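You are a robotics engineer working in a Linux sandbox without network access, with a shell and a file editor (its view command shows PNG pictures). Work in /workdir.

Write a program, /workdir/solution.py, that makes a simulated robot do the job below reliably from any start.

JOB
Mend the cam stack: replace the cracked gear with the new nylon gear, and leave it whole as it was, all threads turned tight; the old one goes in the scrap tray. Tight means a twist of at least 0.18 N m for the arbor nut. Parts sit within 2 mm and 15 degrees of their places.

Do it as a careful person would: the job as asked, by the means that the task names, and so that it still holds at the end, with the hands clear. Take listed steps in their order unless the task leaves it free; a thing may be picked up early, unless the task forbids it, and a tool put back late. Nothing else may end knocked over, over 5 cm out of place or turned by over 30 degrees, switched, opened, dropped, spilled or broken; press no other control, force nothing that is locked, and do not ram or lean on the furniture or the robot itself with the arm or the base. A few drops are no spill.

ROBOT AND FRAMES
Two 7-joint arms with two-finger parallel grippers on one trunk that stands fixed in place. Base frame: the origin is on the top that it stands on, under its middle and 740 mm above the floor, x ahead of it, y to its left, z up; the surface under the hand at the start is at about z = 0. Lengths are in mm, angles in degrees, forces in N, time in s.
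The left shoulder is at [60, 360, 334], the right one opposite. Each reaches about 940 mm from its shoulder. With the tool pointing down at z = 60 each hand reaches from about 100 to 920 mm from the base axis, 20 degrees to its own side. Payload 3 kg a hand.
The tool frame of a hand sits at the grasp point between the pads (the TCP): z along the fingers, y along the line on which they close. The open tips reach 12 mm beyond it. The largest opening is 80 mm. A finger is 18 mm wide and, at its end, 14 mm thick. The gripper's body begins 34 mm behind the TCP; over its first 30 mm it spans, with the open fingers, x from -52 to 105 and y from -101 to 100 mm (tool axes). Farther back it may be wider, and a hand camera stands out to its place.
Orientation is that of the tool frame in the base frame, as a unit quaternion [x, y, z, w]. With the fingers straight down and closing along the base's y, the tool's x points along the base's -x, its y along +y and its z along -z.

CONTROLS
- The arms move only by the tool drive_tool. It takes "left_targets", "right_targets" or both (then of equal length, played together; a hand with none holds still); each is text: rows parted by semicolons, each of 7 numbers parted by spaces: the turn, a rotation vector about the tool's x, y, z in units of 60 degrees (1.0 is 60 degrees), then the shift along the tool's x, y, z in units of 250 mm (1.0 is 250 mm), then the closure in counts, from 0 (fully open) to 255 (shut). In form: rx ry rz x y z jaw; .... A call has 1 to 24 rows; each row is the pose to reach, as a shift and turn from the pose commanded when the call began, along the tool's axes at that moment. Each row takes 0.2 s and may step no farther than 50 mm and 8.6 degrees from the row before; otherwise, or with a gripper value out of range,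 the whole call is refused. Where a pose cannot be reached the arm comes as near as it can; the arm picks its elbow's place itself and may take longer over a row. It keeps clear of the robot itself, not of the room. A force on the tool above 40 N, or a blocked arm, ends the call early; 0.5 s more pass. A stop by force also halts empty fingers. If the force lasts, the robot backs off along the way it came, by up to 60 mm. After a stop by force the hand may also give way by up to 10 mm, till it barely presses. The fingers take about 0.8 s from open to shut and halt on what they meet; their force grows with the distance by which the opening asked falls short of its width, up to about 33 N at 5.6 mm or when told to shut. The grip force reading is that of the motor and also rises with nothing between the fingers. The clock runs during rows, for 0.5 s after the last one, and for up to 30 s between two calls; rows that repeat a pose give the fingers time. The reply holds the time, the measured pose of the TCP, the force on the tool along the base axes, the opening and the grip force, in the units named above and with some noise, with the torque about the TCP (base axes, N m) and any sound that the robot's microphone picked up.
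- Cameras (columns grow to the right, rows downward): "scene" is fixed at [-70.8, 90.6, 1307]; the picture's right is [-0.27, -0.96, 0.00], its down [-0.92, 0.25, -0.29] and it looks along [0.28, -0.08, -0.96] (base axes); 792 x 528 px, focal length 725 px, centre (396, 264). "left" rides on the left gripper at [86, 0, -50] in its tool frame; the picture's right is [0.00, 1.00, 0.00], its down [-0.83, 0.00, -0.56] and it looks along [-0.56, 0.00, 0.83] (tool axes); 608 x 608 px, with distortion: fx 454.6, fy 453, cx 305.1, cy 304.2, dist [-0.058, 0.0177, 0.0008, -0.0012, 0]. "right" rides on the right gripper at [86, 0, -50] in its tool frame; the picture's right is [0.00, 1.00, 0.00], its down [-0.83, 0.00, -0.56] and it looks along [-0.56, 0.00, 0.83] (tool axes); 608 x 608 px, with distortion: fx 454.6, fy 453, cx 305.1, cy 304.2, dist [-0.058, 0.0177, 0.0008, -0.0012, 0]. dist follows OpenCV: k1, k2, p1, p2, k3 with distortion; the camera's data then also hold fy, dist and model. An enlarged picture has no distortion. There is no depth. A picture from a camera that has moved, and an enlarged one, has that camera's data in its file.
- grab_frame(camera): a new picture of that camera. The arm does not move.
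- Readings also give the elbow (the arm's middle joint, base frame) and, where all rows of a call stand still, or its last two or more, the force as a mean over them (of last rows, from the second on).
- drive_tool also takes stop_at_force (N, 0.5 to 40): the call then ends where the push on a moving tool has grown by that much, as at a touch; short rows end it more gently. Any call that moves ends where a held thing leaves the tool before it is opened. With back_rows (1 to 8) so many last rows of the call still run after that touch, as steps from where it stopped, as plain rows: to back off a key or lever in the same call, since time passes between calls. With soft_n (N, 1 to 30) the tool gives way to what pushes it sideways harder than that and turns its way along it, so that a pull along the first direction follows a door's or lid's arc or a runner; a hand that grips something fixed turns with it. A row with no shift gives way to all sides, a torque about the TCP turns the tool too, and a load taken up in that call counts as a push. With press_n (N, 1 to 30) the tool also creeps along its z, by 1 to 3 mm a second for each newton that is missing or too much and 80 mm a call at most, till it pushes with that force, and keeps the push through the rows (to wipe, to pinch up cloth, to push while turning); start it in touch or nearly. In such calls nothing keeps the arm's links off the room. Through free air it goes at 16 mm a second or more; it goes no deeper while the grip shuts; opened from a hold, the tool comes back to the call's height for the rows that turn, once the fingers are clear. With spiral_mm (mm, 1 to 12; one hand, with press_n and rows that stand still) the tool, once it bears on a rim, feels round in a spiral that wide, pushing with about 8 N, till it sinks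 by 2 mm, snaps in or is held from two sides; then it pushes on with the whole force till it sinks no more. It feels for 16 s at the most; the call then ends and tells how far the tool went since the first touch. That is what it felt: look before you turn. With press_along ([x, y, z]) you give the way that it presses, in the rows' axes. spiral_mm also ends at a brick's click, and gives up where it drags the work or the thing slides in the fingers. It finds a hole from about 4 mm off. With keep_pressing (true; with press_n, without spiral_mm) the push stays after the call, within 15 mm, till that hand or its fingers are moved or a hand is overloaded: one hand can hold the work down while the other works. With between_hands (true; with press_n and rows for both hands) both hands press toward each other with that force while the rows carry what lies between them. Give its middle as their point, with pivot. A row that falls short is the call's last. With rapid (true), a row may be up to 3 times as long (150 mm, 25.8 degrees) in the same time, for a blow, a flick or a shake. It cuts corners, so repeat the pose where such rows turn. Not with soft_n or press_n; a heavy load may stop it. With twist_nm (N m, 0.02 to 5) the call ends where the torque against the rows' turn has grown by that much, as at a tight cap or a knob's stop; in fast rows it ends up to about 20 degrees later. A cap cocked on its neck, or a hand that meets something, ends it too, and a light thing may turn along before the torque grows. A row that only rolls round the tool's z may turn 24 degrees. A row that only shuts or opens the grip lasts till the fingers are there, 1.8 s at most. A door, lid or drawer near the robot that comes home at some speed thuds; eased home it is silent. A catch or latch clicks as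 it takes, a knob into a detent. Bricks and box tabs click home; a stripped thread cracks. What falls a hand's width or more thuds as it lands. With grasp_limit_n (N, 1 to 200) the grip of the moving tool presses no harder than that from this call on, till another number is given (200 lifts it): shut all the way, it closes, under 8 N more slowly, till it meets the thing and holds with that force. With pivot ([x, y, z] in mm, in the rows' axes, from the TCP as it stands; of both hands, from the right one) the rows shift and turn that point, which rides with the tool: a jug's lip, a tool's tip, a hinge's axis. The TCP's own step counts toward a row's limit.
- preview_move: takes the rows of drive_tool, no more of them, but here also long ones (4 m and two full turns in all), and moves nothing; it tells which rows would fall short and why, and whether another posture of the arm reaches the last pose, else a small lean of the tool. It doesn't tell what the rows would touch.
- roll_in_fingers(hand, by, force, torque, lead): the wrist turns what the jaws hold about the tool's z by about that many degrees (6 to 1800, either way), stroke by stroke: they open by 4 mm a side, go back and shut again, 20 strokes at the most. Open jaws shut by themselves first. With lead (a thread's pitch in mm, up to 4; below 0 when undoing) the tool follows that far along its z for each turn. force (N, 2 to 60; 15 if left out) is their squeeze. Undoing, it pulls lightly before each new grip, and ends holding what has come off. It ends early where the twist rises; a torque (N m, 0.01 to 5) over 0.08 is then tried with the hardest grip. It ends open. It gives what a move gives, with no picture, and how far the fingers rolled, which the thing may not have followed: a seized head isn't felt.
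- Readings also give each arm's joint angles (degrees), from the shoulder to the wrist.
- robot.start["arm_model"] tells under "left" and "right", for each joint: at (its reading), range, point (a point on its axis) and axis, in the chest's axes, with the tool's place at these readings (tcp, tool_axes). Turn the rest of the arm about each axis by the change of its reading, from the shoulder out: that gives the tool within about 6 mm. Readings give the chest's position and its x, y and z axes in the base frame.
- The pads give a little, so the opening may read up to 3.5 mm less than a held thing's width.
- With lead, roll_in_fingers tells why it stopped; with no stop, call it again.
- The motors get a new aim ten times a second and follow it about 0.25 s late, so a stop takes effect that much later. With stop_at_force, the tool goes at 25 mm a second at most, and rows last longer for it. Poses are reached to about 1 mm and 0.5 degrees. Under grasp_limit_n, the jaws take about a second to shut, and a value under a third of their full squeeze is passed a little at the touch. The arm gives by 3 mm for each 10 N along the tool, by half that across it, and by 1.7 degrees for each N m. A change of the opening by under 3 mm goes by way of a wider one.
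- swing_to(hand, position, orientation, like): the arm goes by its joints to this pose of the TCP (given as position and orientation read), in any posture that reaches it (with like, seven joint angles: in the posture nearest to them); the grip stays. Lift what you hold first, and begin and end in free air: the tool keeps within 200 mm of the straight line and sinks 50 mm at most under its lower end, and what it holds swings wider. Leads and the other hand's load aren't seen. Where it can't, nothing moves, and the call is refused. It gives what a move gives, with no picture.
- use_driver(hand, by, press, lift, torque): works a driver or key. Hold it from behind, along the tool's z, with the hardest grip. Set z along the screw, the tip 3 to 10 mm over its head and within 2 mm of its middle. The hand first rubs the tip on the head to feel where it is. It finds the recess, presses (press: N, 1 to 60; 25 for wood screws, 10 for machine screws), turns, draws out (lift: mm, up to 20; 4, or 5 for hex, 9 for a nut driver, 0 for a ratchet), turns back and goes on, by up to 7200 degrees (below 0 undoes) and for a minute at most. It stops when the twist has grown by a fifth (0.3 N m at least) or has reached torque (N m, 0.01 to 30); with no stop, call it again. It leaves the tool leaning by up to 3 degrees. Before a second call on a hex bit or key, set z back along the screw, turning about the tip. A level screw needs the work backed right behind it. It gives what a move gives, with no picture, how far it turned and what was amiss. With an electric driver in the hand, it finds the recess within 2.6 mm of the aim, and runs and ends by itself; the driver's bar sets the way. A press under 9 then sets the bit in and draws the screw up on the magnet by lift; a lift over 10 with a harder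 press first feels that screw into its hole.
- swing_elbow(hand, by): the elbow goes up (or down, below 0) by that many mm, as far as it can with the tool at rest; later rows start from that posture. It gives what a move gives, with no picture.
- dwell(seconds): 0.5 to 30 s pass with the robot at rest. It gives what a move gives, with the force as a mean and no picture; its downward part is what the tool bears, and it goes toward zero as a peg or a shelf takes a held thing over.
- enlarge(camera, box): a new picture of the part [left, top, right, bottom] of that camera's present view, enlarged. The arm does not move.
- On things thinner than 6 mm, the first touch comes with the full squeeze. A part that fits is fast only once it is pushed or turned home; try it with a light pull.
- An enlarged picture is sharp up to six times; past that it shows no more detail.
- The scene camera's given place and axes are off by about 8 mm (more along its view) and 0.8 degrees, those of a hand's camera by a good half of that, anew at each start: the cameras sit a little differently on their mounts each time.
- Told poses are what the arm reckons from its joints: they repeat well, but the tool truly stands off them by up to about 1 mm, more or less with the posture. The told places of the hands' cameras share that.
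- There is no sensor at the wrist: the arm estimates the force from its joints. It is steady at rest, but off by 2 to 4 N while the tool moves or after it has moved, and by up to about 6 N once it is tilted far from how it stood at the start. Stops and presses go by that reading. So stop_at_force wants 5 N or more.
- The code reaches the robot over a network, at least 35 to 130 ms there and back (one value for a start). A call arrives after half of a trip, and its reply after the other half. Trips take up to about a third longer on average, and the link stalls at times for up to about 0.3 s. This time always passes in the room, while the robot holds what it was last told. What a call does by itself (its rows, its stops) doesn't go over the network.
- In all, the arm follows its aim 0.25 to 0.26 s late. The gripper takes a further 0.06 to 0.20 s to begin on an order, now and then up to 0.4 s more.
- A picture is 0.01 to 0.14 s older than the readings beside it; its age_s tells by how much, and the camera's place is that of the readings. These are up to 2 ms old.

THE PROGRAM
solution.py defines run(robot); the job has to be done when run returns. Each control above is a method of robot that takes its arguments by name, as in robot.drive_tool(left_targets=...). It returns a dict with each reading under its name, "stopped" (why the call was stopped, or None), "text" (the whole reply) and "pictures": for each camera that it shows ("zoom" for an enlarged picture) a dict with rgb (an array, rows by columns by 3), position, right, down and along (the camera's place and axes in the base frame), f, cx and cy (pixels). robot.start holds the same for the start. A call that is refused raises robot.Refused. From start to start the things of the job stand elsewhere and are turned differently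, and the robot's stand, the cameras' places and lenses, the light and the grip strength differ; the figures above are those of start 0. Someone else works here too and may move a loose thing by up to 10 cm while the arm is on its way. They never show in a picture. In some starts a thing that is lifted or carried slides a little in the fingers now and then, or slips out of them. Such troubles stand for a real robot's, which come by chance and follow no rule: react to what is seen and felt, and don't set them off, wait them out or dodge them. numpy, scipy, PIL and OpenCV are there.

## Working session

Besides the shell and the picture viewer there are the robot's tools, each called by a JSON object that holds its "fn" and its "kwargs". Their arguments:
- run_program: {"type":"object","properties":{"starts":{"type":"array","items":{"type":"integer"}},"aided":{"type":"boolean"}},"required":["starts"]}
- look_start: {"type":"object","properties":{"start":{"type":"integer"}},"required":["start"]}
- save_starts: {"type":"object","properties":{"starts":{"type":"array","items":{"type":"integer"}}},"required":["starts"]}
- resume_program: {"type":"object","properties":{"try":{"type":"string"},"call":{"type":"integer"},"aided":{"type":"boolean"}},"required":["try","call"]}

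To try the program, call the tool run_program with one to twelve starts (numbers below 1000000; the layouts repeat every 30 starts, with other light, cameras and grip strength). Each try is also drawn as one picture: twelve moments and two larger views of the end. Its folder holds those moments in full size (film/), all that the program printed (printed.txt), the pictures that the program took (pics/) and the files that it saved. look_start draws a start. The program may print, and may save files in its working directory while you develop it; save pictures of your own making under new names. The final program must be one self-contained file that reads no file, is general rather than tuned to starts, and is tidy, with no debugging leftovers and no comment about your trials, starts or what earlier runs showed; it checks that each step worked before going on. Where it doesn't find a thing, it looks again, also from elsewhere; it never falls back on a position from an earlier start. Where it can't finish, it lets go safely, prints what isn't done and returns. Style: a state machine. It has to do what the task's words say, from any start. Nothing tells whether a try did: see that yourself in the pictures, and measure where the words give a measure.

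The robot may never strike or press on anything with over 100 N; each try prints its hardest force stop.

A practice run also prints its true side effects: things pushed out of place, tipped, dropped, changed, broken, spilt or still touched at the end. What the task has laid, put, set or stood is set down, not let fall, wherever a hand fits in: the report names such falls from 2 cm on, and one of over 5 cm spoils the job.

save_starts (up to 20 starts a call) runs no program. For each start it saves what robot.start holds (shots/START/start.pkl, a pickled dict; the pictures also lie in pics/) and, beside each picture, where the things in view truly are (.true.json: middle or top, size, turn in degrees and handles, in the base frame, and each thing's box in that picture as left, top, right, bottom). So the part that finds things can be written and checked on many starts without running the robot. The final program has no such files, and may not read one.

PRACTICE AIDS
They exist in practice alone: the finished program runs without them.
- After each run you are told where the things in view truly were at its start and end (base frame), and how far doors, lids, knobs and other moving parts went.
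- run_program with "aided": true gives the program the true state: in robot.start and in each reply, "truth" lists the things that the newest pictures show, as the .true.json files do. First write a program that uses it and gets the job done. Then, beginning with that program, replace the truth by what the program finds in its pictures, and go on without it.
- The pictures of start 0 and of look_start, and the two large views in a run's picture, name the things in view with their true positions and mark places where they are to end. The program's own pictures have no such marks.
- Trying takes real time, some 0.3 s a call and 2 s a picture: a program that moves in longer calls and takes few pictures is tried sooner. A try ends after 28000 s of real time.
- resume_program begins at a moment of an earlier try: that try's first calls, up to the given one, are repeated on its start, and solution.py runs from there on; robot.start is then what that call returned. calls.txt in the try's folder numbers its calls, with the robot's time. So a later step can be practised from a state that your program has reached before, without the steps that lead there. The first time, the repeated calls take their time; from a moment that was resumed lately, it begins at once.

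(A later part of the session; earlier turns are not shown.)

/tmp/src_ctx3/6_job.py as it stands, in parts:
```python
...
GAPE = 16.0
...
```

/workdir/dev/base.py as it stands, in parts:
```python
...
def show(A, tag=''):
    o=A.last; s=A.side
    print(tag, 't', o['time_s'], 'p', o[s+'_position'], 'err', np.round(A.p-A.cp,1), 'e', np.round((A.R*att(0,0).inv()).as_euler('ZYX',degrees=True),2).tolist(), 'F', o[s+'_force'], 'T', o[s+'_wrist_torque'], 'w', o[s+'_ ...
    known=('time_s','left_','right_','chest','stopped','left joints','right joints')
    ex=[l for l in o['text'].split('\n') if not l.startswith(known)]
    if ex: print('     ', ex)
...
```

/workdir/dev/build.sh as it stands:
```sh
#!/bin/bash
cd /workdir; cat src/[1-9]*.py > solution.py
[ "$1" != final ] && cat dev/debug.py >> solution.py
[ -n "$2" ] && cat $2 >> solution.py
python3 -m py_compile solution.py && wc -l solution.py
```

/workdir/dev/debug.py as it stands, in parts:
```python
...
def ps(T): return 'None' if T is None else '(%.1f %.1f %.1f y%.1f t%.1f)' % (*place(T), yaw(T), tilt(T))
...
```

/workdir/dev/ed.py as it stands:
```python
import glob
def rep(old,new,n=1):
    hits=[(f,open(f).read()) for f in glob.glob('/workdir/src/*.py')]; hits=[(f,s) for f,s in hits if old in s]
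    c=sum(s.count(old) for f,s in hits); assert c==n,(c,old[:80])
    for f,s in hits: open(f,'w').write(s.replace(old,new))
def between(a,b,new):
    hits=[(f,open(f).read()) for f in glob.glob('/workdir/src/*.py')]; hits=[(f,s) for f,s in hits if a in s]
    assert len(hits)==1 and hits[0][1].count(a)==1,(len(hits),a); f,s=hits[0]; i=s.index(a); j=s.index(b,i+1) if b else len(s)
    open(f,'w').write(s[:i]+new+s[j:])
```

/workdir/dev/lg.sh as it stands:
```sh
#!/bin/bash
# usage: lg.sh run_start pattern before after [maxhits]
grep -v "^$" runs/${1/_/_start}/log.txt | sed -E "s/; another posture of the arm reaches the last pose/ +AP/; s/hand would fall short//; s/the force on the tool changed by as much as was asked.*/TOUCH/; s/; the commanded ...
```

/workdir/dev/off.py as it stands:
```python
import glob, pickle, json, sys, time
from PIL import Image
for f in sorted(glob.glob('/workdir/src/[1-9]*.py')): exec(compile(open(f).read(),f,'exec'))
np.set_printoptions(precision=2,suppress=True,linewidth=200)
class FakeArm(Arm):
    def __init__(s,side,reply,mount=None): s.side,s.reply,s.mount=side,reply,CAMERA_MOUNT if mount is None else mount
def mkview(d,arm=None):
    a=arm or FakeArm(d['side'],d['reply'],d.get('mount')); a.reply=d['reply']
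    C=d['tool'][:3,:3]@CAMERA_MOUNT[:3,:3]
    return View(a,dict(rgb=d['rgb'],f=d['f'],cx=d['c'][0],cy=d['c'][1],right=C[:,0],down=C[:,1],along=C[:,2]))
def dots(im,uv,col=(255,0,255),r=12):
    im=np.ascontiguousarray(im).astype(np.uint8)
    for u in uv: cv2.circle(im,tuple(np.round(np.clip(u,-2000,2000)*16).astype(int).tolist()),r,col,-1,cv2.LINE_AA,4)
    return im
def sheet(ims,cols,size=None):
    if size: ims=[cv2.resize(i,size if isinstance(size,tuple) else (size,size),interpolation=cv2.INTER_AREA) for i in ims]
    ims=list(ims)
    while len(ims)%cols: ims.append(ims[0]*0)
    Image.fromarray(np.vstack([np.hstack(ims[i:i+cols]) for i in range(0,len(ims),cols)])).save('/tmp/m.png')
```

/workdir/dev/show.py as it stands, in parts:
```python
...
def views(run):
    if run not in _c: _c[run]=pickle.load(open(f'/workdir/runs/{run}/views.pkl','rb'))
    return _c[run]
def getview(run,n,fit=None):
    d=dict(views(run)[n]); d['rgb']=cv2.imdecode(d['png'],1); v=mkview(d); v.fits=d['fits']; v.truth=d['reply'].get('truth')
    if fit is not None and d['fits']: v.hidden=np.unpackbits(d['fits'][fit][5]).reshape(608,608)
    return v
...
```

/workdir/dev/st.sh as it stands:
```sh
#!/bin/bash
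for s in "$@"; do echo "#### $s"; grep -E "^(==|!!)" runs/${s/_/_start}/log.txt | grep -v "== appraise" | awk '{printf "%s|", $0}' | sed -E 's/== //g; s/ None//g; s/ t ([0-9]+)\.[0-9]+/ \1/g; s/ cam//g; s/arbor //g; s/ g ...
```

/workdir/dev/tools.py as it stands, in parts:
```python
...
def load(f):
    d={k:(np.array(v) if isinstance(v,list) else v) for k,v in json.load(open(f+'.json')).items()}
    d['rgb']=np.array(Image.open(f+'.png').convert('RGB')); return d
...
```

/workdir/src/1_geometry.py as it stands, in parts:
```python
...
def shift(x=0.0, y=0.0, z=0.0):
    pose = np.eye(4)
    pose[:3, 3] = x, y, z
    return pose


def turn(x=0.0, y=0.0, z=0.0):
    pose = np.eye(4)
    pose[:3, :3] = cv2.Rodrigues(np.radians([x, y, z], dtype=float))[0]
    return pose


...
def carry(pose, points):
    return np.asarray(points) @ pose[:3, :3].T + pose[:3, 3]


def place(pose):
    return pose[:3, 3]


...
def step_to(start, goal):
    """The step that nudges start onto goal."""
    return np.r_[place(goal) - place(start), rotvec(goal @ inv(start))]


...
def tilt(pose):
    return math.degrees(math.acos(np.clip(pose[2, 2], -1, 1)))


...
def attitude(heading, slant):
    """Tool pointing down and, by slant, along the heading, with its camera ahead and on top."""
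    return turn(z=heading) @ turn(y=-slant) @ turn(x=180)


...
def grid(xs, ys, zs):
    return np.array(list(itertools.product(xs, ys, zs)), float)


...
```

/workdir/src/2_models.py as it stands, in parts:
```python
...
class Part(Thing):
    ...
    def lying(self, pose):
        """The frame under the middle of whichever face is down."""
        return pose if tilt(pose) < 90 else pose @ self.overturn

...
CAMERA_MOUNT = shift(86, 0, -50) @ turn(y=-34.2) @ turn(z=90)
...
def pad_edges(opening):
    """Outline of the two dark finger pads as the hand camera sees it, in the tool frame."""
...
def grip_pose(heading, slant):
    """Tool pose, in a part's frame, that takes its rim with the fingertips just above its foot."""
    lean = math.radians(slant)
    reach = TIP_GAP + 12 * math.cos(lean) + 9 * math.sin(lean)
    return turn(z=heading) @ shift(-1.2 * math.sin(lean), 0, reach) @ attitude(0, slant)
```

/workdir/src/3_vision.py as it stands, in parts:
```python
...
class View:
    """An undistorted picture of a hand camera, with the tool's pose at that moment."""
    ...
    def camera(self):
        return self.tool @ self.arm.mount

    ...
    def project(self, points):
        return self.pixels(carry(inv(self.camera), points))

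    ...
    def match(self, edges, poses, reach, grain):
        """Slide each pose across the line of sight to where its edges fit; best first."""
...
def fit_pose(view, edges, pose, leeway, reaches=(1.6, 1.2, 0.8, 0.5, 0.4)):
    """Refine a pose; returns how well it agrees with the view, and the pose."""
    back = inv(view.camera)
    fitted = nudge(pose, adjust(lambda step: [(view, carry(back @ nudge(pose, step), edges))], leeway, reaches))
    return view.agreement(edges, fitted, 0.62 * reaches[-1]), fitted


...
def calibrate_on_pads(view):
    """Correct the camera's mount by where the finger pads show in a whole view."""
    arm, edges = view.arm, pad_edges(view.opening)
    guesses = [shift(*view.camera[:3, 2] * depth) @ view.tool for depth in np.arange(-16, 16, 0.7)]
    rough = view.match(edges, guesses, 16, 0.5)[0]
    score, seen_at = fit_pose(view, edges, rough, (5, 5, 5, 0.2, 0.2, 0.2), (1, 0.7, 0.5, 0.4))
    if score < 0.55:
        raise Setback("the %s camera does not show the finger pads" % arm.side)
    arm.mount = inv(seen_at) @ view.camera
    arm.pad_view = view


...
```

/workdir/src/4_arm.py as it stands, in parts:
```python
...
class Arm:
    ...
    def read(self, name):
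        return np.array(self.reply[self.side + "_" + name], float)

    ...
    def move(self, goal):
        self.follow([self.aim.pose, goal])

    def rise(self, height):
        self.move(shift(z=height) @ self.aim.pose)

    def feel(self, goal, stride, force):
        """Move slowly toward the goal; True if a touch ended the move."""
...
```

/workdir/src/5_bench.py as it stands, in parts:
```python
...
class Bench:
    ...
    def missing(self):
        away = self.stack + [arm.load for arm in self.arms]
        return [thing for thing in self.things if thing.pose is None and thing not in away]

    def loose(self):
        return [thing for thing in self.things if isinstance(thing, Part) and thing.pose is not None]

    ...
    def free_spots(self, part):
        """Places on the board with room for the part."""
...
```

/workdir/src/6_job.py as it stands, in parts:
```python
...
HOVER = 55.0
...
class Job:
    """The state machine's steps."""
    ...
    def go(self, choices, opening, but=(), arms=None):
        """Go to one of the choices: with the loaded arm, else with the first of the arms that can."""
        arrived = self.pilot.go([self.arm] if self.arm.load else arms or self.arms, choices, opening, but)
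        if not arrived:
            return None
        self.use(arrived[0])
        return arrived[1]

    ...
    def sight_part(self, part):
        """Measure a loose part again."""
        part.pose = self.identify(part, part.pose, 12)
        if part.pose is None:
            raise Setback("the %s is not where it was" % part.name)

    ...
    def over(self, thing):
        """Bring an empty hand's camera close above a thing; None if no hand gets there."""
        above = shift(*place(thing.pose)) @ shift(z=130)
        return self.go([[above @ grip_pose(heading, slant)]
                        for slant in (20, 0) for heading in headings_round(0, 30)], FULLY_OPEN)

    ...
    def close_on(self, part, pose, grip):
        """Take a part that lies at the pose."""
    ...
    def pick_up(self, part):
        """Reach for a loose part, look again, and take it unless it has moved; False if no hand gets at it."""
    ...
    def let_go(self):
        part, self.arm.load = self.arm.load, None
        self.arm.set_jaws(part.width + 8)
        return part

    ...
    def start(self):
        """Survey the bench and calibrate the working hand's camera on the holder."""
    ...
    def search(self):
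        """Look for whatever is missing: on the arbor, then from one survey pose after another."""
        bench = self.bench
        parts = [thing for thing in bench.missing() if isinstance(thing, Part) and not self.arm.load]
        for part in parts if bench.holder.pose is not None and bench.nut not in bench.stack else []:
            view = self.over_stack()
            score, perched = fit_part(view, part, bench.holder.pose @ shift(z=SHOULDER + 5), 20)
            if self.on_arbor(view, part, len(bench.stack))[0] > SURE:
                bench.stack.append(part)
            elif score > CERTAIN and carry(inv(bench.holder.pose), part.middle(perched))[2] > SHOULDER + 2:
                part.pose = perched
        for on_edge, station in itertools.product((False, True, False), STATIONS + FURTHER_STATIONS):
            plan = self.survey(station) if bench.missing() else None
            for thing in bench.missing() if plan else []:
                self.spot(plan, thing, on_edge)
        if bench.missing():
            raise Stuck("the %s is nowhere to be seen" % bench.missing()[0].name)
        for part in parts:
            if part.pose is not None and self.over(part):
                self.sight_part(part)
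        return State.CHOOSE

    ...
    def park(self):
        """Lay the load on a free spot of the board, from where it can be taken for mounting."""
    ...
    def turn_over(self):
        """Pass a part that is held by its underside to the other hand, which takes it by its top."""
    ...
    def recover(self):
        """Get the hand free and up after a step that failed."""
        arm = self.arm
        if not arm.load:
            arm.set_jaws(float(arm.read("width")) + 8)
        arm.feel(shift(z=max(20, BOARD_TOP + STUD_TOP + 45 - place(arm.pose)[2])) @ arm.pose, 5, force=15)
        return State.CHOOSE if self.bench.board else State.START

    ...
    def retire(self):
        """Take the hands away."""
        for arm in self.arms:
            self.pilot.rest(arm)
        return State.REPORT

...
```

View /tmp/m.png

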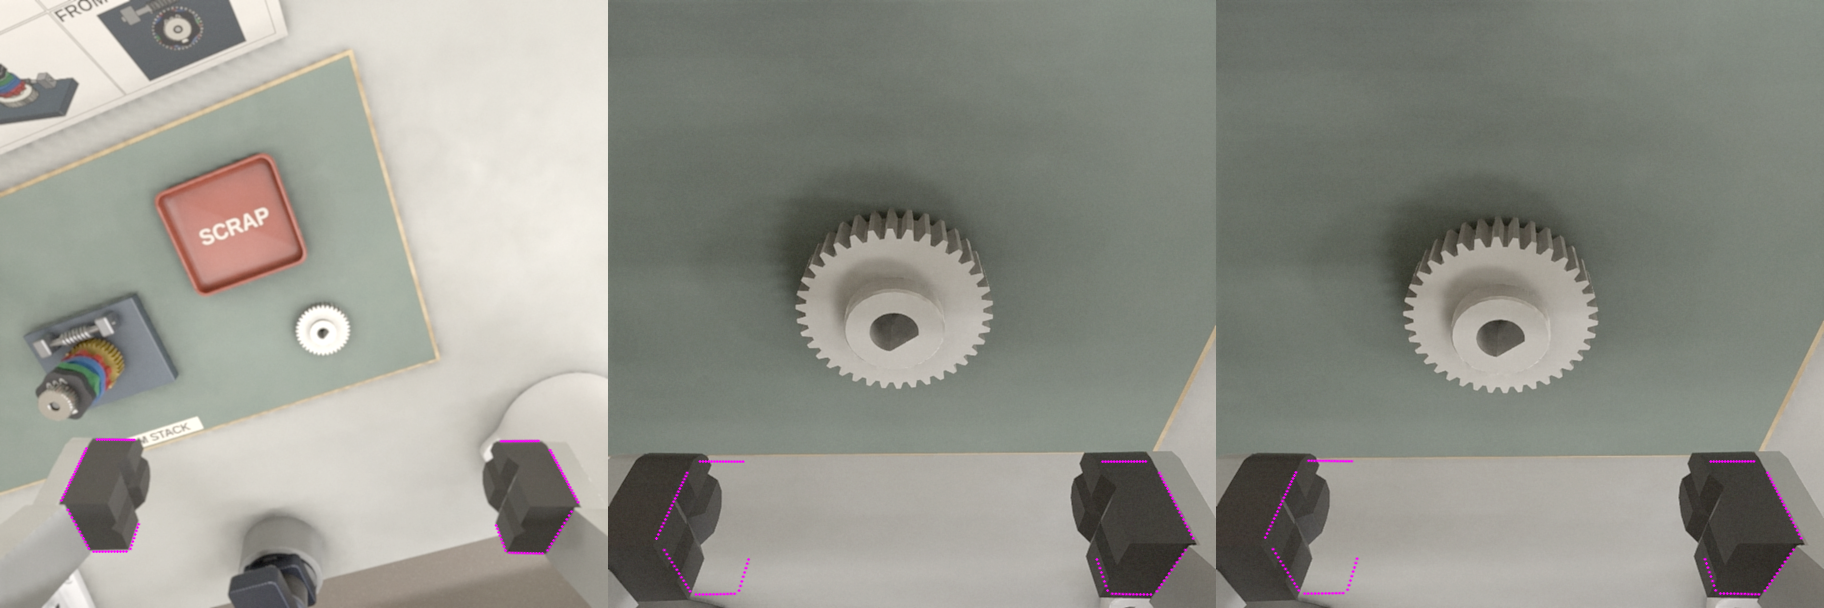

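```bash
cd /workdir; ls shots; ls runs/024_start31/pics | head -8; ls runs/024_start31/pics | wc -l; python3 - <<'E'
exec(open('/workdir/dev/off.py').read())
import os
for d in sorted(os.listdir('shots'),key=int):
    s=pickle.load(open(f'shots/{d}/start.pkl','rb')); o=d+' '
    for side in ('left','right'):
        a=FakeArm(side,s); p=s['pictures'][side]; C=shift(*p['position']); C[:3,:3]=np.transpose([p['right'],p['down'],p['along']])
        o+='%s %s f%.0f %s | '%(side[0],step_to(CAMERA_MOUNT,inv(a.pose)@C).round(1),p['f'],p['rgb'].shape[:2])
    print(o)
__name__='m'
exec(open('/workdir/dev/show.py').read())
V=views('024_start31')
for n in (0,39): print(V[n]['f'],V[n]['c'])
E
for f in runs/024_start31/pics/*.json; do echo $f; done | sed -n '1,4p;42,44p' | while read f; do echo $f; cat $f | tr -d ' \n' | cut -c1-400; echo; done
```

```text
0
1
10
11
12
13
14
2
3
4
5
6
7
8
9
000_left.json
000_left.png
000_right.json
000_right.png
000_scene.json
000_scene.png
010_zoom.json
010_zoom.png
106
0 l [ 0.4 -0.3  0.1 -0.  -0.1  0.1] f455 (608, 608) | r [ 0.7  0.8 -0.4 -0.  -0.   0. ] f455 (608, 608) | 
1 l [-0.1  0.  -0.3  0.1 -0.1  0. ] f455 (608, 608) | r [ 0.9 -0.4 -0.2  0.  -0.1 -0. ] f455 (608, 608) | 
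2 l [0.  0.1 0.2 0.  0.  0. ] f455 (608, 608) | r [ 1.1  0.4 -0.5  0.   0.1 -0. ] f455 (608, 608) | 
3 l [ 0.1 -0.2 -0.1  0.  -0.   0.1] f455 (608, 608) | r [ 0.5  1.  -0.5  0.   0.   0.1] f455 (608, 608) | 
4 l [ 0.4 -0.  -0.1 -0.1 -0.   0.1] f455 (608, 608) | r [-0.7  0.3 -0.2 -0.1 -0.  -0. ] f455 (608, 608) | 
5 l [ 0.1  0.2 -0.2  0.   0.  -0. ] f455 (608, 608) | r [-0.2 -0.2 -0.3  0.   0.  -0. ] f455 (608, 608) | 
6 l [ 0.2  0.2 -0.4  0.1 -0.1 -0.1] f455 (608, 608) | r [ 0.3 -1.  -0.5  0.1 -0.1 -0.1] f455 (608, 608) | 
7 l [-0.1  0.2 -0.3 -0.   0.   0. ] f455 (608, 608) | r [ 0.8 -0.5 -0.3 -0.   0.   0.1] f455 (608, 608) | 
8 l [ 0.   0.5  0.1  0.  -0.1 -0.2] f455 (608, 608) | r [ 0.1 -1.1 -0.3  0.  -0.1 -0.1] f455 (608, 608) | 
9 l [ 0.5  0.1 -0.1  0.   0.   0. ] f455 (608, 608) | r [-0.6  0.1 -0.1  0.  -0.  -0. ] f455 (608, 608) | 
10 l [0.2 0.  0.  0.  0.  0. ] f455 (608, 608) | r [ 0.7 -0.7 -0.4  0.1  0.  -0. ] f455 (608, 608) | 
11 l [ 0.4  0.   0.1 -0.  -0.1 -0. ] f455 (608, 608) | r [-0.1 -0.9 -0.3 -0.  -0.1 -0. ] f455 (608, 608) | 
12 l [ 0.3 -0.   0.2 -0.1 -0.   0.1] f455 (608, 608) | r [-0.8  0.1  0.  -0.1 -0.1  0. ] f455 (608, 608) | 
13 l [ 0.5  0.  -0.1  0.  -0.  -0. ] f455 (608, 608) | r [ 0.3 -1.1 -0.6  0.   0.  -0. ] f455 (608, 608) | 
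14 l [ 0.2  0.   0.  -0.   0.   0. ] f455 (608, 608) | r [ 0.3  0.9 -0.5  0.   0.  -0. ] f455 (608, 608) | 
434.2 [304.  304.9]
434.2 [304.  304.9]
runs/024_start31/pics/000_left.json
{"position":[492.7,282.1,361.6],"right":[-0.0004,1.0,0.0003],"down":[0.8273,0.0002,0.5618],"along":[0.5618,0.0005,-0.8273],"f":454.6,"cx":305.1,"cy":304.2,"fy":453.0,"dist":[-0.058,0.0177,0.0008,-0.0012,0],"model":"radial","age_s":0.043}

runs/024_start31/pics/000_right.json
{"position":[551.5,-237.6,357.9],"right":[-0.0004,1.0,0.0004],"down":[0.8271,0.0002,0.5621],"along":[0.5621,0.0006,-0.8271],"f":454.6,"cx":305.1,"cy":304.2,"fy":453.0,"dist":[-0.058,0.0177,0.0008,-0.0012,0],"model":"radial","age_s":0.034}

runs/024_start31/pics/000_scene.json
{"position":[115.3,618.9,771.0],"right":[-0.8459,-0.5333,0.0],"down":[-0.3625,0.5751,-0.7334],"along":[0.3911,-0.6204,-0.6798],"f":725.3,"cx":396.0,"cy":264.0,"age_s":0.081}

runs/024_start31/pics/010_zoom.json
{"position":[437.5,-195.1,409.8],"right":[-0.3408,-0.9402,-0.003],"down":[-0.883,0.319,0.3442],"along":[-0.3226,0.12,-0.9389],"f":434.2,"cx":304.0,"cy":304.9,"age_s":0.04}

runs/024_start31/pics/231_zoom.json
{"position":[427.3,-106.1,181.0],"right":[-0.0018,-1.0,-0.002],"down":[-0.9952,0.0019,-0.0981],"along":[0.0981,0.0018,-0.9952],"f":1124.1,"cx":283.1,"cy":-31.9,"age_s":0.025}

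runs/024_start31/pics/244_zoom.json
{"position":[356.7,-148.9,129.6],"right":[-0.0009,-1.0,0.0023],"down":[-0.8261,0.002,0.5634],"along":[-0.5634,-0.0014,-0.8261],"f":434.2,"cx":304.0,"cy":304.9,"age_s":0.04}

runs/024_start31/pics/250_zoom.json
{"position":[359.1,-149.3,130.0],"right":[-0.0006,-1.0,0.0024],"down":[-0.8264,0.0019,0.5632],"along":[-0.5632,-0.0017,-0.8264],"f":434.2,"cx":304.0,"cy":304.9,"age_s":0.046}
```

{"fn": "save_starts", "kwargs": {"starts": [30,31,32,33,34,35,36,37,38,39,40,41,42,43,44,60,61,62,63,64]}}

```text
shots/30: start.pkl, pics/000_scene.true.json, pics/000_right.true.json, pics/000_left.true.json
shots/31: start.pkl, pics/000_scene.true.json, pics/000_right.true.json, pics/000_left.true.json
shots/32: start.pkl, pics/000_scene.true.json, pics/000_right.true.json, pics/000_left.true.json
shots/33: start.pkl, pics/000_scene.true.json, pics/000_right.true.json, pics/000_left.true.json
shots/34: start.pkl, pics/000_scene.true.json, pics/000_right.true.json, pics/000_left.true.json
shots/35: start.pkl, pics/000_scene.true.json, pics/000_right.true.json, pics/000_left.true.json
shots/36: start.pkl, pics/000_scene.true.json, pics/000_right.true.json, pics/000_left.true.json
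shots/37: start.pkl, pics/000_scene.true.json, pics/000_right.true.json, pics/000_left.true.json
shots/38: start.pkl, pics/000_scene.true.json, pics/000_right.true.json, pics/000_left.true.json
shots/39: start.pkl, pics/000_scene.true.json, pics/000_right.true.json, pics/000_left.true.json
shots/40: start.pkl, pics/000_scene.true.json, pics/000_right.true.json, pics/000_left.true.json
shots/41: start.pkl, pics/000_scene.true.json, pics/000_right.true.json, pics/000_left.true.json
shots/42: start.pkl, pics/000_scene.true.json, pics/000_right.true.json, pics/000_left.true.json
shots/43: start.pkl, pics/000_scene.true.json, pics/000_right.true.json, pics/000_left.true.json
shots/44: start.pkl, pics/000_scene.true.json, pics/000_right.true.json, pics/000_left.true.json
shots/60: start.pkl, pics/000_scene.true.json, pics/000_right.true.json, pics/000_left.true.json
shots/61: start.pkl, pics/000_scene.true.json, pics/000_right.true.json, pics/000_left.true.json
shots/62: start.pkl, pics/000_scene.true.json, pics/000_right.true.json, pics/000_left.true.json
shots/63: start.pkl, pics/000_scene.true.json, pics/000_right.true.json, pics/000_left.true.json
shots/64: start.pkl, pics/000_scene.true.json, pics/000_right.true.json, pics/000_left.true.json
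```

{"fn": "save_starts", "kwargs": {"starts": [65,66,67,68,69,70,71,72,73,74,90,91,92,93,94,95,96,97,98,99]}}

```text
shots/65: start.pkl, pics/000_scene.true.json, pics/000_right.true.json, pics/000_left.true.json
shots/66: start.pkl, pics/000_scene.true.json, pics/000_right.true.json, pics/000_left.true.json
shots/67: start.pkl, pics/000_scene.true.json, pics/000_right.true.json, pics/000_left.true.json
shots/68: start.pkl, pics/000_scene.true.json, pics/000_right.true.json, pics/000_left.true.json
shots/69: start.pkl, pics/000_scene.true.json, pics/000_right.true.json, pics/000_left.true.json
shots/70: start.pkl, pics/000_scene.true.json, pics/000_right.true.json, pics/000_left.true.json
shots/71: start.pkl, pics/000_scene.true.json, pics/000_right.true.json, pics/000_left.true.json
shots/72: start.pkl, pics/000_scene.true.json, pics/000_right.true.json, pics/000_left.true.json
shots/73: start.pkl, pics/000_scene.true.json, pics/000_right.true.json, pics/000_left.true.json
shots/74: start.pkl, pics/000_scene.true.json, pics/000_right.true.json, pics/000_left.true.json
shots/90: start.pkl, pics/000_scene.true.json, pics/000_right.true.json, pics/000_left.true.json
shots/91: start.pkl, pics/000_scene.true.json, pics/000_right.true.json, pics/000_left.true.json
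shots/92: start.pkl, pics/000_scene.true.json, pics/000_right.true.json, pics/000_left.true.json
shots/93: start.pkl, pics/000_scene.true.json, pics/000_right.true.json, pics/000_left.true.json
shots/94: start.pkl, pics/000_scene.true.json, pics/000_right.true.json, pics/000_left.true.json
shots/95: start.pkl, pics/000_scene.true.json, pics/000_right.true.json, pics/000_left.true.json
shots/96: start.pkl, pics/000_scene.true.json, pics/000_right.true.json, pics/000_left.true.json
shots/97: start.pkl, pics/000_scene.true.json, pics/000_right.true.json, pics/000_left.true.json
shots/98: start.pkl, pics/000_scene.true.json, pics/000_right.true.json, pics/000_left.true.json
shots/99: start.pkl, pics/000_scene.true.json, pics/000_right.true.json, pics/000_left.true.json
```

{"fn": "save_starts", "kwargs": {"starts": [100,101,102,103,104,120,121,122,123,124,125,126,127,128,129,130,131,132,133,134]}}

```text
shots/100: start.pkl, pics/000_scene.true.json, pics/000_right.true.json, pics/000_left.true.json
shots/101: start.pkl, pics/000_scene.true.json, pics/000_right.true.json, pics/000_left.true.json
shots/102: start.pkl, pics/000_scene.true.json, pics/000_right.true.json, pics/000_left.true.json
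shots/103: start.pkl, pics/000_scene.true.json, pics/000_right.true.json, pics/000_left.true.json
shots/104: start.pkl, pics/000_scene.true.json, pics/000_right.true.json, pics/000_left.true.json
shots/120: start.pkl, pics/000_scene.true.json, pics/000_right.true.json, pics/000_left.true.json
shots/121: start.pkl, pics/000_scene.true.json, pics/000_right.true.json, pics/000_left.true.json
shots/122: start.pkl, pics/000_scene.true.json, pics/000_right.true.json, pics/000_left.true.json
shots/123: start.pkl, pics/000_scene.true.json, pics/000_right.true.json, pics/000_left.true.json
shots/124: start.pkl, pics/000_scene.true.json, pics/000_right.true.json, pics/000_left.true.json
shots/125: start.pkl, pics/000_scene.true.json, pics/000_right.true.json, pics/000_left.true.json
shots/126: start.pkl, pics/000_scene.true.json, pics/000_right.true.json, pics/000_left.true.json
shots/127: start.pkl, pics/000_scene.true.json, pics/000_right.true.json, pics/000_left.true.json
shots/128: start.pkl, pics/000_scene.true.json, pics/000_right.true.json, pics/000_left.true.json
shots/129: start.pkl, pics/000_scene.true.json, pics/000_right.true.json, pics/000_left.true.json
shots/130: start.pkl, pics/000_scene.true.json, pics/000_right.true.json, pics/000_left.true.json
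shots/131: start.pkl, pics/000_scene.true.json, pics/000_right.true.json, pics/000_left.true.json
shots/132: start.pkl, pics/000_scene.true.json, pics/000_right.true.json, pics/000_left.true.json
shots/133: start.pkl, pics/000_scene.true.json, pics/000_right.true.json, pics/000_left.true.json
shots/134: start.pkl, pics/000_scene.true.json, pics/000_right.true.json, pics/000_left.true.json
```

```bash
cd /workdir; cat > dev/padtest.py <<'E'
exec(open('/workdir/dev/off.py').read())
import os
from multiprocessing import Pool
def startview(d,side):
    s=pickle.load(open(f'/workdir/shots/{d}/start.pkl','rb')); p=dict(s['pictures'][side])
    K=np.array([[p['f'],0,p['cx']],[0,p['fy'],p['cy']],[0,0,1]]); K2=np.array([[434.2,0,304],[0,434.2,304.9],[0,0,1]])
    m=cv2.initUndistortRectifyMap(K,np.array(p['dist']),None,K2,(608,608),cv2.CV_32FC1)
    p['rgb']=cv2.remap(np.asarray(p['rgb']),*m,cv2.INTER_LINEAR,borderMode=cv2.BORDER_REPLICATE); p.update(f=434.2,cx=304,cy=304.9)
    return View(FakeArm(side,s),p)
def one(a):
    view=startview(*a); edges=pad_edges(view.opening); t=time.time()
    guesses = [shift(*view.camera[:3, 2] * depth) @ view.tool for depth in sorted(np.arange(-36, 40, 0.7),key=abs)]
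    rough = view.match(edges, guesses, 24, 0.5)[0]
    score, seen_at = fit_pose(view, edges, rough, (5, 5, 5, 0.2, 0.2, 0.2), (1, 0.7, 0.5, 0.4))
    m=inv(seen_at)@view.camera
    return a,score,place(inv(CAMERA_MOUNT)@m),time.time()-t
if __name__=='__main__':
    R=Pool(2).map(one,[(d,s) for d in sorted(os.listdir('/workdir/shots'),key=int) for s in ('left','right')])
    A=np.array([r[2] for r in R]); print(len(R),'std',A.std(0),'min',A.min(0),'max',A.max(0),'t',R[0][3])
    for r in sorted(R,key=lambda r:r[1])[:8]: print(r[0],round(r[1],2),r[2])
    print()
    for r in sorted(R,key=lambda r:-norm(r[2]*[2,2,1]))[:16]: print(r[0],round(r[1],2),r[2])
E
python3 dev/padtest.py
```

```text
150 std [2.81 3.7  5.77] min [ -8.8   -7.48 -38.43] max [ 8.28 31.01 12.93] t 0.9425363540649414
('31', 'left') 0.24 [ -5.82  31.01 -38.43]
('97', 'left') 0.68 [-0.63  0.62  3.56]
('32', 'left') 0.88 [-2.45  5.17 -3.17]
('68', 'left') 0.9 [-0.39  1.17 -8.38]
('7', 'left') 0.9 [-1.25  4.64 -4.46]
('3', 'left') 0.91 [  0.5   -3.08 -10.42]
('2', 'left') 0.91 [-1.57 -5.65  4.05]
('126', 'left') 0.93 [8.28 0.35 0.65]

('31', 'left') 0.24 [ -5.82  31.01 -38.43]
('63', 'left') 0.97 [-8.8   6.17 -1.88]
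('130', 'left') 0.95 [-1.73  6.26 12.93]
('126', 'left') 0.93 [8.28 0.35 0.65]
('71', 'left') 0.99 [-5.98 -0.12 10.99]
('134', 'right') 0.99 [ -1.2    5.54 -10.4 ]
('33', 'left') 0.98 [-0.21 -7.48 -2.36]
('41', 'left') 0.98 [-5.77 -4.    3.8 ]
('93', 'right') 0.97 [5.59 0.47 9.07]
('9', 'right') 0.98 [-5.52 -0.98  9.03]
('70', 'right') 0.99 [ -2.86  -2.86 -11.68]
('14', 'left') 0.98 [2.17 5.69 6.13]
('6', 'right') 0.98 [-6.71 -0.49  0.47]
('72', 'left') 0.95 [ -2.65  -1.35 -11.99]
('121', 'left') 0.93 [ -3.87  -1.68 -10.12]
('37', 'right') 0.99 [ 2.66 -6.02  0.56]
```

```bash
cd /workdir; python3 - <<'E'
__name__='m'
exec(open('/workdir/dev/padtest.py').read())
exec(open('/workdir/dev/show.py').read())
ims=[]
for a in (('31','left'),('31','right'),('97','left')):
    v=startview(*a); ims.append(dots(np.clip(v.tone*1.25-55,0,255),v.project(carry(v.tool,pad_edges(v.opening)[:,0]))))
sheet(ims,3,500)
view=getview('024_start31',39); edges=pad_edges(view.opening)
guesses = [shift(*view.camera[:3, 2] * depth) @ view.tool for depth in sorted(np.arange(-36, 40, 0.7),key=abs)]
rough = view.match(edges, guesses, 24, 0.5)[0]
score, seen_at = fit_pose(view, edges, rough, (5, 5, 5, 0.2, 0.2, 0.2), (1, 0.7, 0.5, 0.4))
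print(score,place(inv(CAMERA_MOUNT)@inv(seen_at)@view.camera))
E
```

```text
0.34575165019315834 [-1.98  1.15 11.34]
```

View /tmp/m.png

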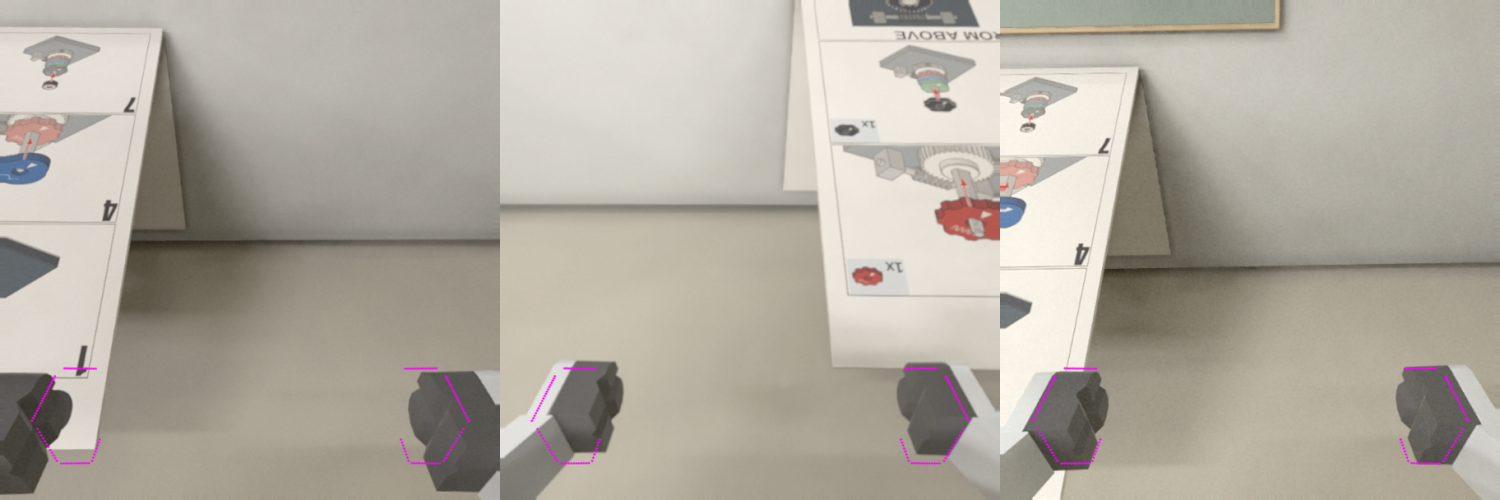

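```bash
cd /workdir; python3 - <<'E'
__name__='m'
exec(open('/workdir/dev/padtest.py').read())
exec(open('/workdir/dev/show.py').read())
ims=[]
for view in (getview('024_start31',39),startview('31','left'),startview('97','left')):
    edges=pad_edges(view.opening); t=time.time()
    guesses = [shift(*view.camera[:3, :3] @ off) @ view.tool for off in grid((0,-6,6),(0,-6,6),sorted(np.arange(-30, 30, 1.0),key=abs))]
    R = view.match(edges, guesses, 8, 0.5)
    for rough in R[:3][::-1]:
        score, seen_at = fit_pose(view, edges, rough, (5, 5, 5, 0.2, 0.2, 0.2), (1, 0.7, 0.5, 0.4))
        print(round(score,2),place(inv(CAMERA_MOUNT)@inv(seen_at)@view.camera),time.time()-t)
    ims.append(dots(np.clip(view.tone*1.6-85,0,255),view.project(carry(seen_at,edges[:,0]))))
sheet(ims,3,608)
E
```

```text
0.98 [ 3.01  5.43 19.06] 0.14069533348083496
0.98 [ 3.01  5.43 19.05] 0.14973115921020508
0.98 [ 3.    5.43 19.06] 0.15832281112670898
0.97 [ 3.    5.43 19.  ] 0.13072514533996582
0.97 [ 3.    5.43 19.  ] 0.13969087600708008
0.97 [ 3.    5.43 18.99] 0.14816713333129883
0.69 [-0.62  0.63  3.55] 0.1371159553527832
0.68 [-0.62  0.62  3.55] 0.1468672752380371
0.69 [-0.62  0.62  3.55] 0.1556713581085205
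```

View /tmp/m.png

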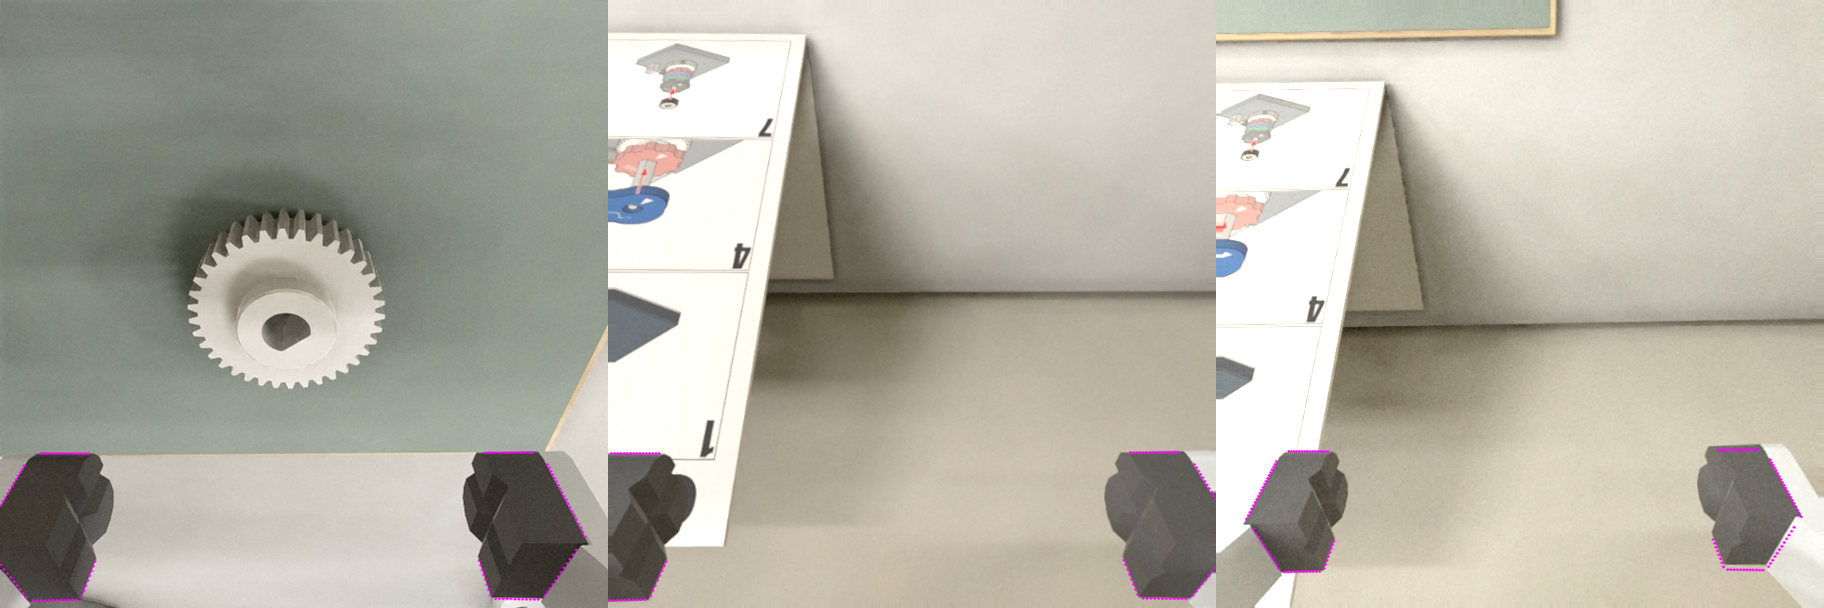

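```bash
cd /workdir; cat > /tmp/e2.py <<'E'
exec(open('/workdir/dev/ed.py').read())
rep('''    guesses = [shift(*view.camera[:3, 2] * depth) @ view.tool for depth in np.arange(-16, 16, 0.7)]
    rough = view.match(edges, guesses, 16, 0.5)[0]
''','''    offsets = grid((0, -7, 7), (0, -7, 7), sorted(range(-28, 29), key=abs))
    guesses = [view.camera @ shift(*offset) @ turn(z=roll) @ inv(arm.mount)
               for offset in offsets for roll in (0, -0.8, 0.8, -1.6, 1.6)]
    rough = view.match(edges, guesses, 8, 0.5)[0]
''')
E
python3 /tmp/e2.py; python3 - <<'E'
s=open('/workdir/dev/padtest.py').read()
i=s.index("    guesses ="); j=s.index("    return a,")
s=s[:i]+'''    global fit_pose
    f=fit_pose; S=[]
    def g(*a,**k): r=f(*a,**k); S.append(r[0]); return r
    fit_pose=g
    try: calibrate_on_pads(view)
    except Setback: pass
    fit_pose=f; m=view.arm.mount; score=S[-1]
'''+s[j:].replace("place(inv(CAMERA_MOUNT)@m)","step_to(np.eye(4),inv(CAMERA_MOUNT)@m)").replace("[2,2,1]","[2,2,1,10,10,10]").replace("[:16]","[:6]")
open('/workdir/dev/padtest.py','w').write(s)
E
python3 dev/padtest.py; grep -h "^mount" runs/0{19,23,24}_start*/log.txt | cut -c1-70
```

```text
150 std [2.81 2.75 5.13 0.   0.06 0.32] min [ -8.8   -7.48 -11.96  -0.01  -0.14  -0.75] max [ 8.29  6.18 19.    0.01  0.14  0.86] t 0.6448588371276855
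('32', 'left') 0.88 [-2.45  5.17 -3.16 -0.    0.03  0.11]
('68', 'left') 0.9 [-0.39  1.17 -8.38 -0.    0.04  0.13]
('2', 'left') 0.92 [-1.57 -5.64  4.06  0.    0.03  0.07]
('126', 'left') 0.93 [ 8.29  0.35  0.66 -0.    0.01 -0.  ]
('123', 'left') 0.93 [ 0.61 -0.81 -0.29  0.    0.09 -0.62]
('98', 'left') 0.93 [-3.28 -1.62  0.41  0.   -0.03  0.71]
('121', 'left') 0.93 [ -3.87  -1.68 -10.13  -0.    -0.06  -0.13]
('3', 'left') 0.94 [ -0.19  -3.09 -10.41  -0.01   0.08  -0.57]

('31', 'left') 0.97 [ 3.    5.43 19.    0.    0.07  0.11]
('63', 'left') 0.97 [-8.8   6.18 -1.88 -0.   -0.04 -0.05]
('130', 'left') 0.97 [-1.02  6.16 12.85  0.01 -0.13  0.52]
('126', 'left') 0.93 [ 8.29  0.35  0.66 -0.    0.01 -0.  ]
('71', 'left') 0.99 [-5.98 -0.11 11.    0.   -0.04 -0.09]
('134', 'right') 0.99 [ -1.2    5.54 -10.4   -0.     0.04   0.12]
mount [ 1.66 -1.45  8.03 -0.48 -0.3  -0.13] (320.1 68.8 11.1 y-0.1 t0.
mount [-0.2   2.37 -2.13 -0.38 -0.13 -0.18] (320.5 69.8 11.3 y-0.1 t0.
mount [-3.67  1.57 -1.45 -0.42 -0.08  0.39] (269.4 69.5 11.3 y-0.1 t0.
mount [-0.33 -3.34  4.55 -0.08 -0.    0.33] (319.5 -30.7 11.1 y-0.0 t0
mount [-1.04 -0.61 -1.7   0.15  0.23 -0.26] (319.6 69.0 11.3 y-0.1 t0.
mount [-0.44  0.86 -2.79 -0.47 -0.49  0.18] (270.0 119.0 10.9 y-0.1 t0
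mount [-0.93  1.5  -1.4  -0.45 -0.29  0.08] (269.7 19.6 11.4 y-0.0 t0.
mount [ 2.07  1.93 -0.17 -0.3  -0.09 -0.21] (269.6 19.6 11.3 y-0.2 t0.
mount [ 2.43 -2.41 -2.02  0.1  -0.29 -0.16] (269.4 118.7 11.4 y-0.1 t0
mount [1.28 0.09 0.11 0.26 0.37 0.17] (270.5 119.4 11.2 y-0.1 t0.0) (2
mount [-2.66 -0.16  0.33  0.11  0.21  0.49] (268.7 118.9 11.3 y-0.0 t0
mount [ 2.49 -1.61 -5.4   0.27  0.51 -0.17] (270.3 -30.7 11.4 y-0.1 t0
mount [-6.18  2.91  3.68  0.34 -0.05  0.15] (269.2 69.0 11.7 y-0.2 t0.
mount [ 4.3   4.61 -4.03 -0.19 -0.12  0.24] (319.8 69.3 11.3 y-0.2 t0.
mount [ 0.81 -2.23 -2.08  0.35 -0.28  0.14] (319.5 69.4 11.5 y-0.1 t0.
mount [ 1.31  1.87  6.06  0.11 -0.66 -0.09] (319.7 -30.4 11.3 y-0.2 t0
mount [ 2.06  2.58 -0.23 -0.2  -0.04  0.09] (270.9 20.9 11.3 y-0.4 t0.
mount [ 2.42 -2.44 -2.1   0.09 -0.25 -0.17] (269.8 118.8 11.3 y-0.1 t0
mount [1.25 0.07 0.07 0.27 0.4  0.15] (270.6 119.4 11.1 y-0.0 t0.0) (2
mount [-3.08  2.13 -2.64 -0.1  -0.52 -0.33] (319.4 19.2 11.4 y-0.2 t0.
mount [ 2.48 -1.64 -5.42  0.26  0.52 -0.19] (270.3 -30.8 11.4 y-0.2 t0
mount [-6.21  2.87  3.63  0.35 -0.03  0.13] (269.4 69.0 11.6 y-0.1 t0.
```

```bash
cd /workdir; grep -l leant runs/024*/log.txt; dev/st.sh 024_35 024_42; dev/lg.sh 024_35 'did not get hold' 12 22
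```

```text
#### 024_35
start 0|unscrew 24|park nut 264|lift_off 306|park black 316|lift_off 353|park green 364|!! TEST DROP green [ 359. -123.  159.]|!! park Setback the green slipped out of the fingers|recover 376|search 379|clear_away 392|park green 404|lift_off 427|park blue 438|lift_off 462|park red 474|!! TEST DROP red [256. 204. 157.]|!! park Setback the red slipped out of the fingers|recover 486|search 489|lift_off 518|scrap cracked 532|!! TEST DROP cracked [265. -11. 151.]|!! scrap Setback the cracked slipped out of the fingers|recover 538|search 541|clear_away 557|scrap cracked 573|fetch 586|park nylon 600|fetch 631|park nylon 648|fetch 664|mount nylon 677|fetch 708|park red 719|fetch 742|mount red 754|fetch 780|mount blue 792|fetch 812|mount green 823|fetch 843|mount black 859|fetch 884|!! fetch Setback the fingers did not get hold of the nut|recover 897|fetch 904|!! fetch Setback the nut is not where it was|recover 907|search 912|fetch 931|park nut 947|fetch 969|mount nut 979|screw_down 995|tighten 1205|inspect 1263|retire 1272|report 1280|

#### 024_42
start 0|unscrew 24|park nut 256|lift_off 299|park black 310|lift_off 341|park green 352|lift_off 387|park blue 399|lift_off 433|park red 445|lift_off 468|scrap cracked 481|fetch 493|mount nylon 510|fetch 535|mount red 547|!! TEST DROP red [358. 218. 153.]|!! mount Setback the red slipped out of the fingers|recover 552|search 555|fetch 578|park red 588|fetch 609|mount red 621|!! TEST DROP red [175. 131. 131.]|!! mount Setback the red slipped out of the fingers|recover 625|search 628|fetch 649|mount red 659|fetch 679|mount blue 695|fetch 720|mount green 737|!! TEST DROP green [268.  70. 152.]|!! mount Setback the green slipped out of the fingers|recover 748|search 751|clear_away 771|turn_over green 786|park green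 849|fetch 875|mount green 901|fetch 924|mount black 938|fetch 961|mount nut 976|screw_down 994|tighten 1195|inspect 1255|retire 1264|report 1271|

== appraise None t 883.1
 drive r t884.9  [269.6 119.4 157.4] h0.2 s39.6 F [1.7 0.1 -0.6] w 79.8 q [59 12 15 134 -69 45 -51]  
 v84 fit_level arbor holder 0.84 (270.0 119.3 11.0 y0.0 t0.0) 0.0s
 v84 on_arbor black cam 0.87 rise -0.28 (0.2 0.7 72.7 y0.1 t0.0)
== fetch None t 884.9
 drive r t890.9  [347.5 205.8 142.6] h-109.9 s40.1 F [0.7 1.2 -0.6] w 42.8 q [62 59 5 53 -7 108 -4]  
 drive r t892.4  [347.8 206.0 82.4] h-109.9 s40.1 F [0.5 0.9 -1.7] w 42.8 q [62 64 5 53 -8 103 -4]  
 v85 fit_part arbor nut 0.87 (347.4 204.8 10.5 y-105.0 t0.0) 0.1s
 drive r t893.5  [347.8 205.6 46.4] h-110.0 s40.2 F [1.0 1.3 -1.7] w 42.8 q [62 68 5 51 -8 101 -4]  
 drive r t895.1 S8 [347.7 205.8 30.4] h-109.9 s40.1 F [1.8 1.2 -0.3] w 42.8 q [62 70 5 49 -8 101 -4]  
 drive r t896.1 S8 [347.6 206.0 27.8] h-109.9 s40.1 F [1.2 2.2 -1.3] w 42.8 q [62 71 5 49 -8 100 -4]  
 drive r t897.5  [347.6 206.0 27.7] h-109.9 s40.1 F [1.4 2.3 -2.2] w 0.0 q [62 71 5 49 -8 100 -4]  
!! fetch Setback the fingers did not get hold of the arbor nut
== recover None t 897.5
 drive r t898.6  [347.6 206.0 27.7] h-109.9 s40.1 F [1.7 2.2 -1.4] w 8.0 q [62 71 5 49 -8 100 -4]  
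 drive r t903.4 S15 [347.9 206.2 132.2] h-109.9 s40.1 F [1.2 1.8 -2.3] w 8.0 q [61 60 6 53 -8 107 -4]  
 drive r t904.7 S15 [347.7 206.3 152.5] h-109.9 s40.1 F [1.0 1.4 -2.4] w 8.0 q [61 58 6 53 -8 109 -4]  
== fetch None t 904.7
 drive r t907.8  [347.7 205.5 83.3] h-79.7 s40.1 F [0.1 1.7 -1.8] w 43.0 q [66 57 6 67 -24 93 -23]  
 v86 fit_part arbor nut 0.02 (340.9 192.9 15.9 y-105.0 t0.0) 0.3s
!! fetch Setback the arbor nut is not where it was
== recover None t 907.8
 drive r t909.3  [347.8 206.0 82.2] h-79.7 s40.1 F [0.8 2.4 -3.3] w 51.0 q [66 57 6 67 -24 93 -23]  
 drive r t912.7 S15 [347.7 205.7 151.9] h-79.7 s40.1 F [3.1 0.1 -2.4] w 51.0 q [65 51 6 68 -24 98 -25]  
== search None t 912.7
 drive r t917.9  [269.2 119.6 157.9] h-0.0 s40.0 F [0.8 -0.3 -0.9] w 80.0 q [59 12 15 134 -69 45 -50]  
 v87 fit_level arbor holder 0.85 (269.8 119.4 11.1 y-0.0 t0.0) 0.0s
 v87 fit_part arbor nut 0.20 (283.1 117.4 105.6 y-0.0 t0.0) 0.5s
 v87 on_arbor arbor nut 0.15 rise 1.49 (2.7 0.5 85.5 y0.0 t0.0)
 drive r t922.0  [369.4 -170.4 339.3] h-20.0 s13.9 F [1.0 0.2 -0.7] w 80.0 q [50 -39 -13 155 -24 59 -109]  
 v89 fit_part arbor nut 0.28 (293.8 124.8 2.5 y0.0 t0.0) 0.4s
 v90 fit_part arbor nut 0.18 (56.9 -2.1 50.2 y-1.4 t24.8) 0.4s
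 v91 fit_part arbor nut 0.27 (164.2 86.1 2.1 y0.0 t0.0) 0.3s
 v92 fit_part arbor nut 0.23 (302.3 146.1 17.4 y-0.0 t0.0) 0.3s
 v93 fit_part arbor nut 0.25 (269.4 -29.0 34.5 y3.9 t30.0) 0.3s
```

```bash
cd /workdir; cat dev/x_flip.py; python3 - <<'E'
exec(open('/workdir/dev/ed.py').read())
rep('''            if part.pose is not None and self.over(part):''','''            if part in bench.loose() and tilt(part.lying(part.pose)) < 50 and self.over(part):''')
E
```

```text
def _run(robot):
    job = Job(robot); b = job.bench
    job.start()
    if b.missing(): job.search()
    old = b.old_gear; b.old_gear = b.new_gear
    for k in range(2):
        while not job.arm.load:
            try: job.fetch()
            except Setback: job.search()
        print('held, tilt of hold', round(tilt(job.arm.hold)), job.arm.side)
        job.turn_over()
        print('turned', round(tilt(job.arm.hold)), job.arm.side)
        job.park()
        print('parked', ps(b.new_gear.pose))
        b.new_gear.pose = None; job.search(); print('found', ps(b.new_gear.pose))
    job.retire()
```

```bash
cd /workdir; grep -n "in bench.loose() and tilt" src/6_job.py; cat > dev/x_edge.py <<'E'

def _run(robot):
    job = Job(robot); b = job.bench; g = b.new_gear
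    job.start()
    if b.missing(): job.search()
    while not job.arm.load:
        try:
            job.over(g); job.sight_part(g)
            grips = [g.pose @ grip_pose(h, 45) for h in range(0, 360, 15)]
            poses = job.go([[shift(z=HOVER) @ t, t] for t in grips], g.width + GAPE, [g])
            job.close_on(g, g.pose, poses[1])
        except Setback: job.recover(); b.new_gear.pose = None; job.search()
    arm = job.arm; arm.rise(60)
    spots = sorted(b.free_spots(g), key=lambda s: norm(s - place(b.holder.pose) - [0, 170, 0]))[:30]
    tools = [shift(*s) @ shift(z=27) @ attitude(h, -45) for s in spots for h in range(-180, 180, 30)]
    poses = job.go([[shift(z=HOVER) @ t, t] for t in tools], g.width + 8)
    arm.move(shift(z=8) @ poses[1]); arm.feel(shift(z=-3) @ poses[1], 1, 6); job.let_go(); arm.move(arm.aim.pose @ shift(z=-70))
    print('stood at', place(poses[1]))
    for k in range(6):
        try:
            if b.missing(): job.search(); print('found', ps(g.pose))
            if not job.pick_up(g): print('no grip'); break
            if job.arm.load: break
        except Setback as e: print(e); job.recover()
    if job.arm.load:
        print('held, tilt of hold', round(tilt(job.arm.hold)), job.arm.side)
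        if tilt(job.arm.hold) < 90: job.turn_over()
        job.park(); print('parked', ps(g.pose))
    job.retire()
E
dev/build.sh debug dev/x_edge.py
```

```text
440:            if part in bench.loose() and tilt(part.lying(part.pose)) < 50 and self.over(part):
1851 solution.py
```

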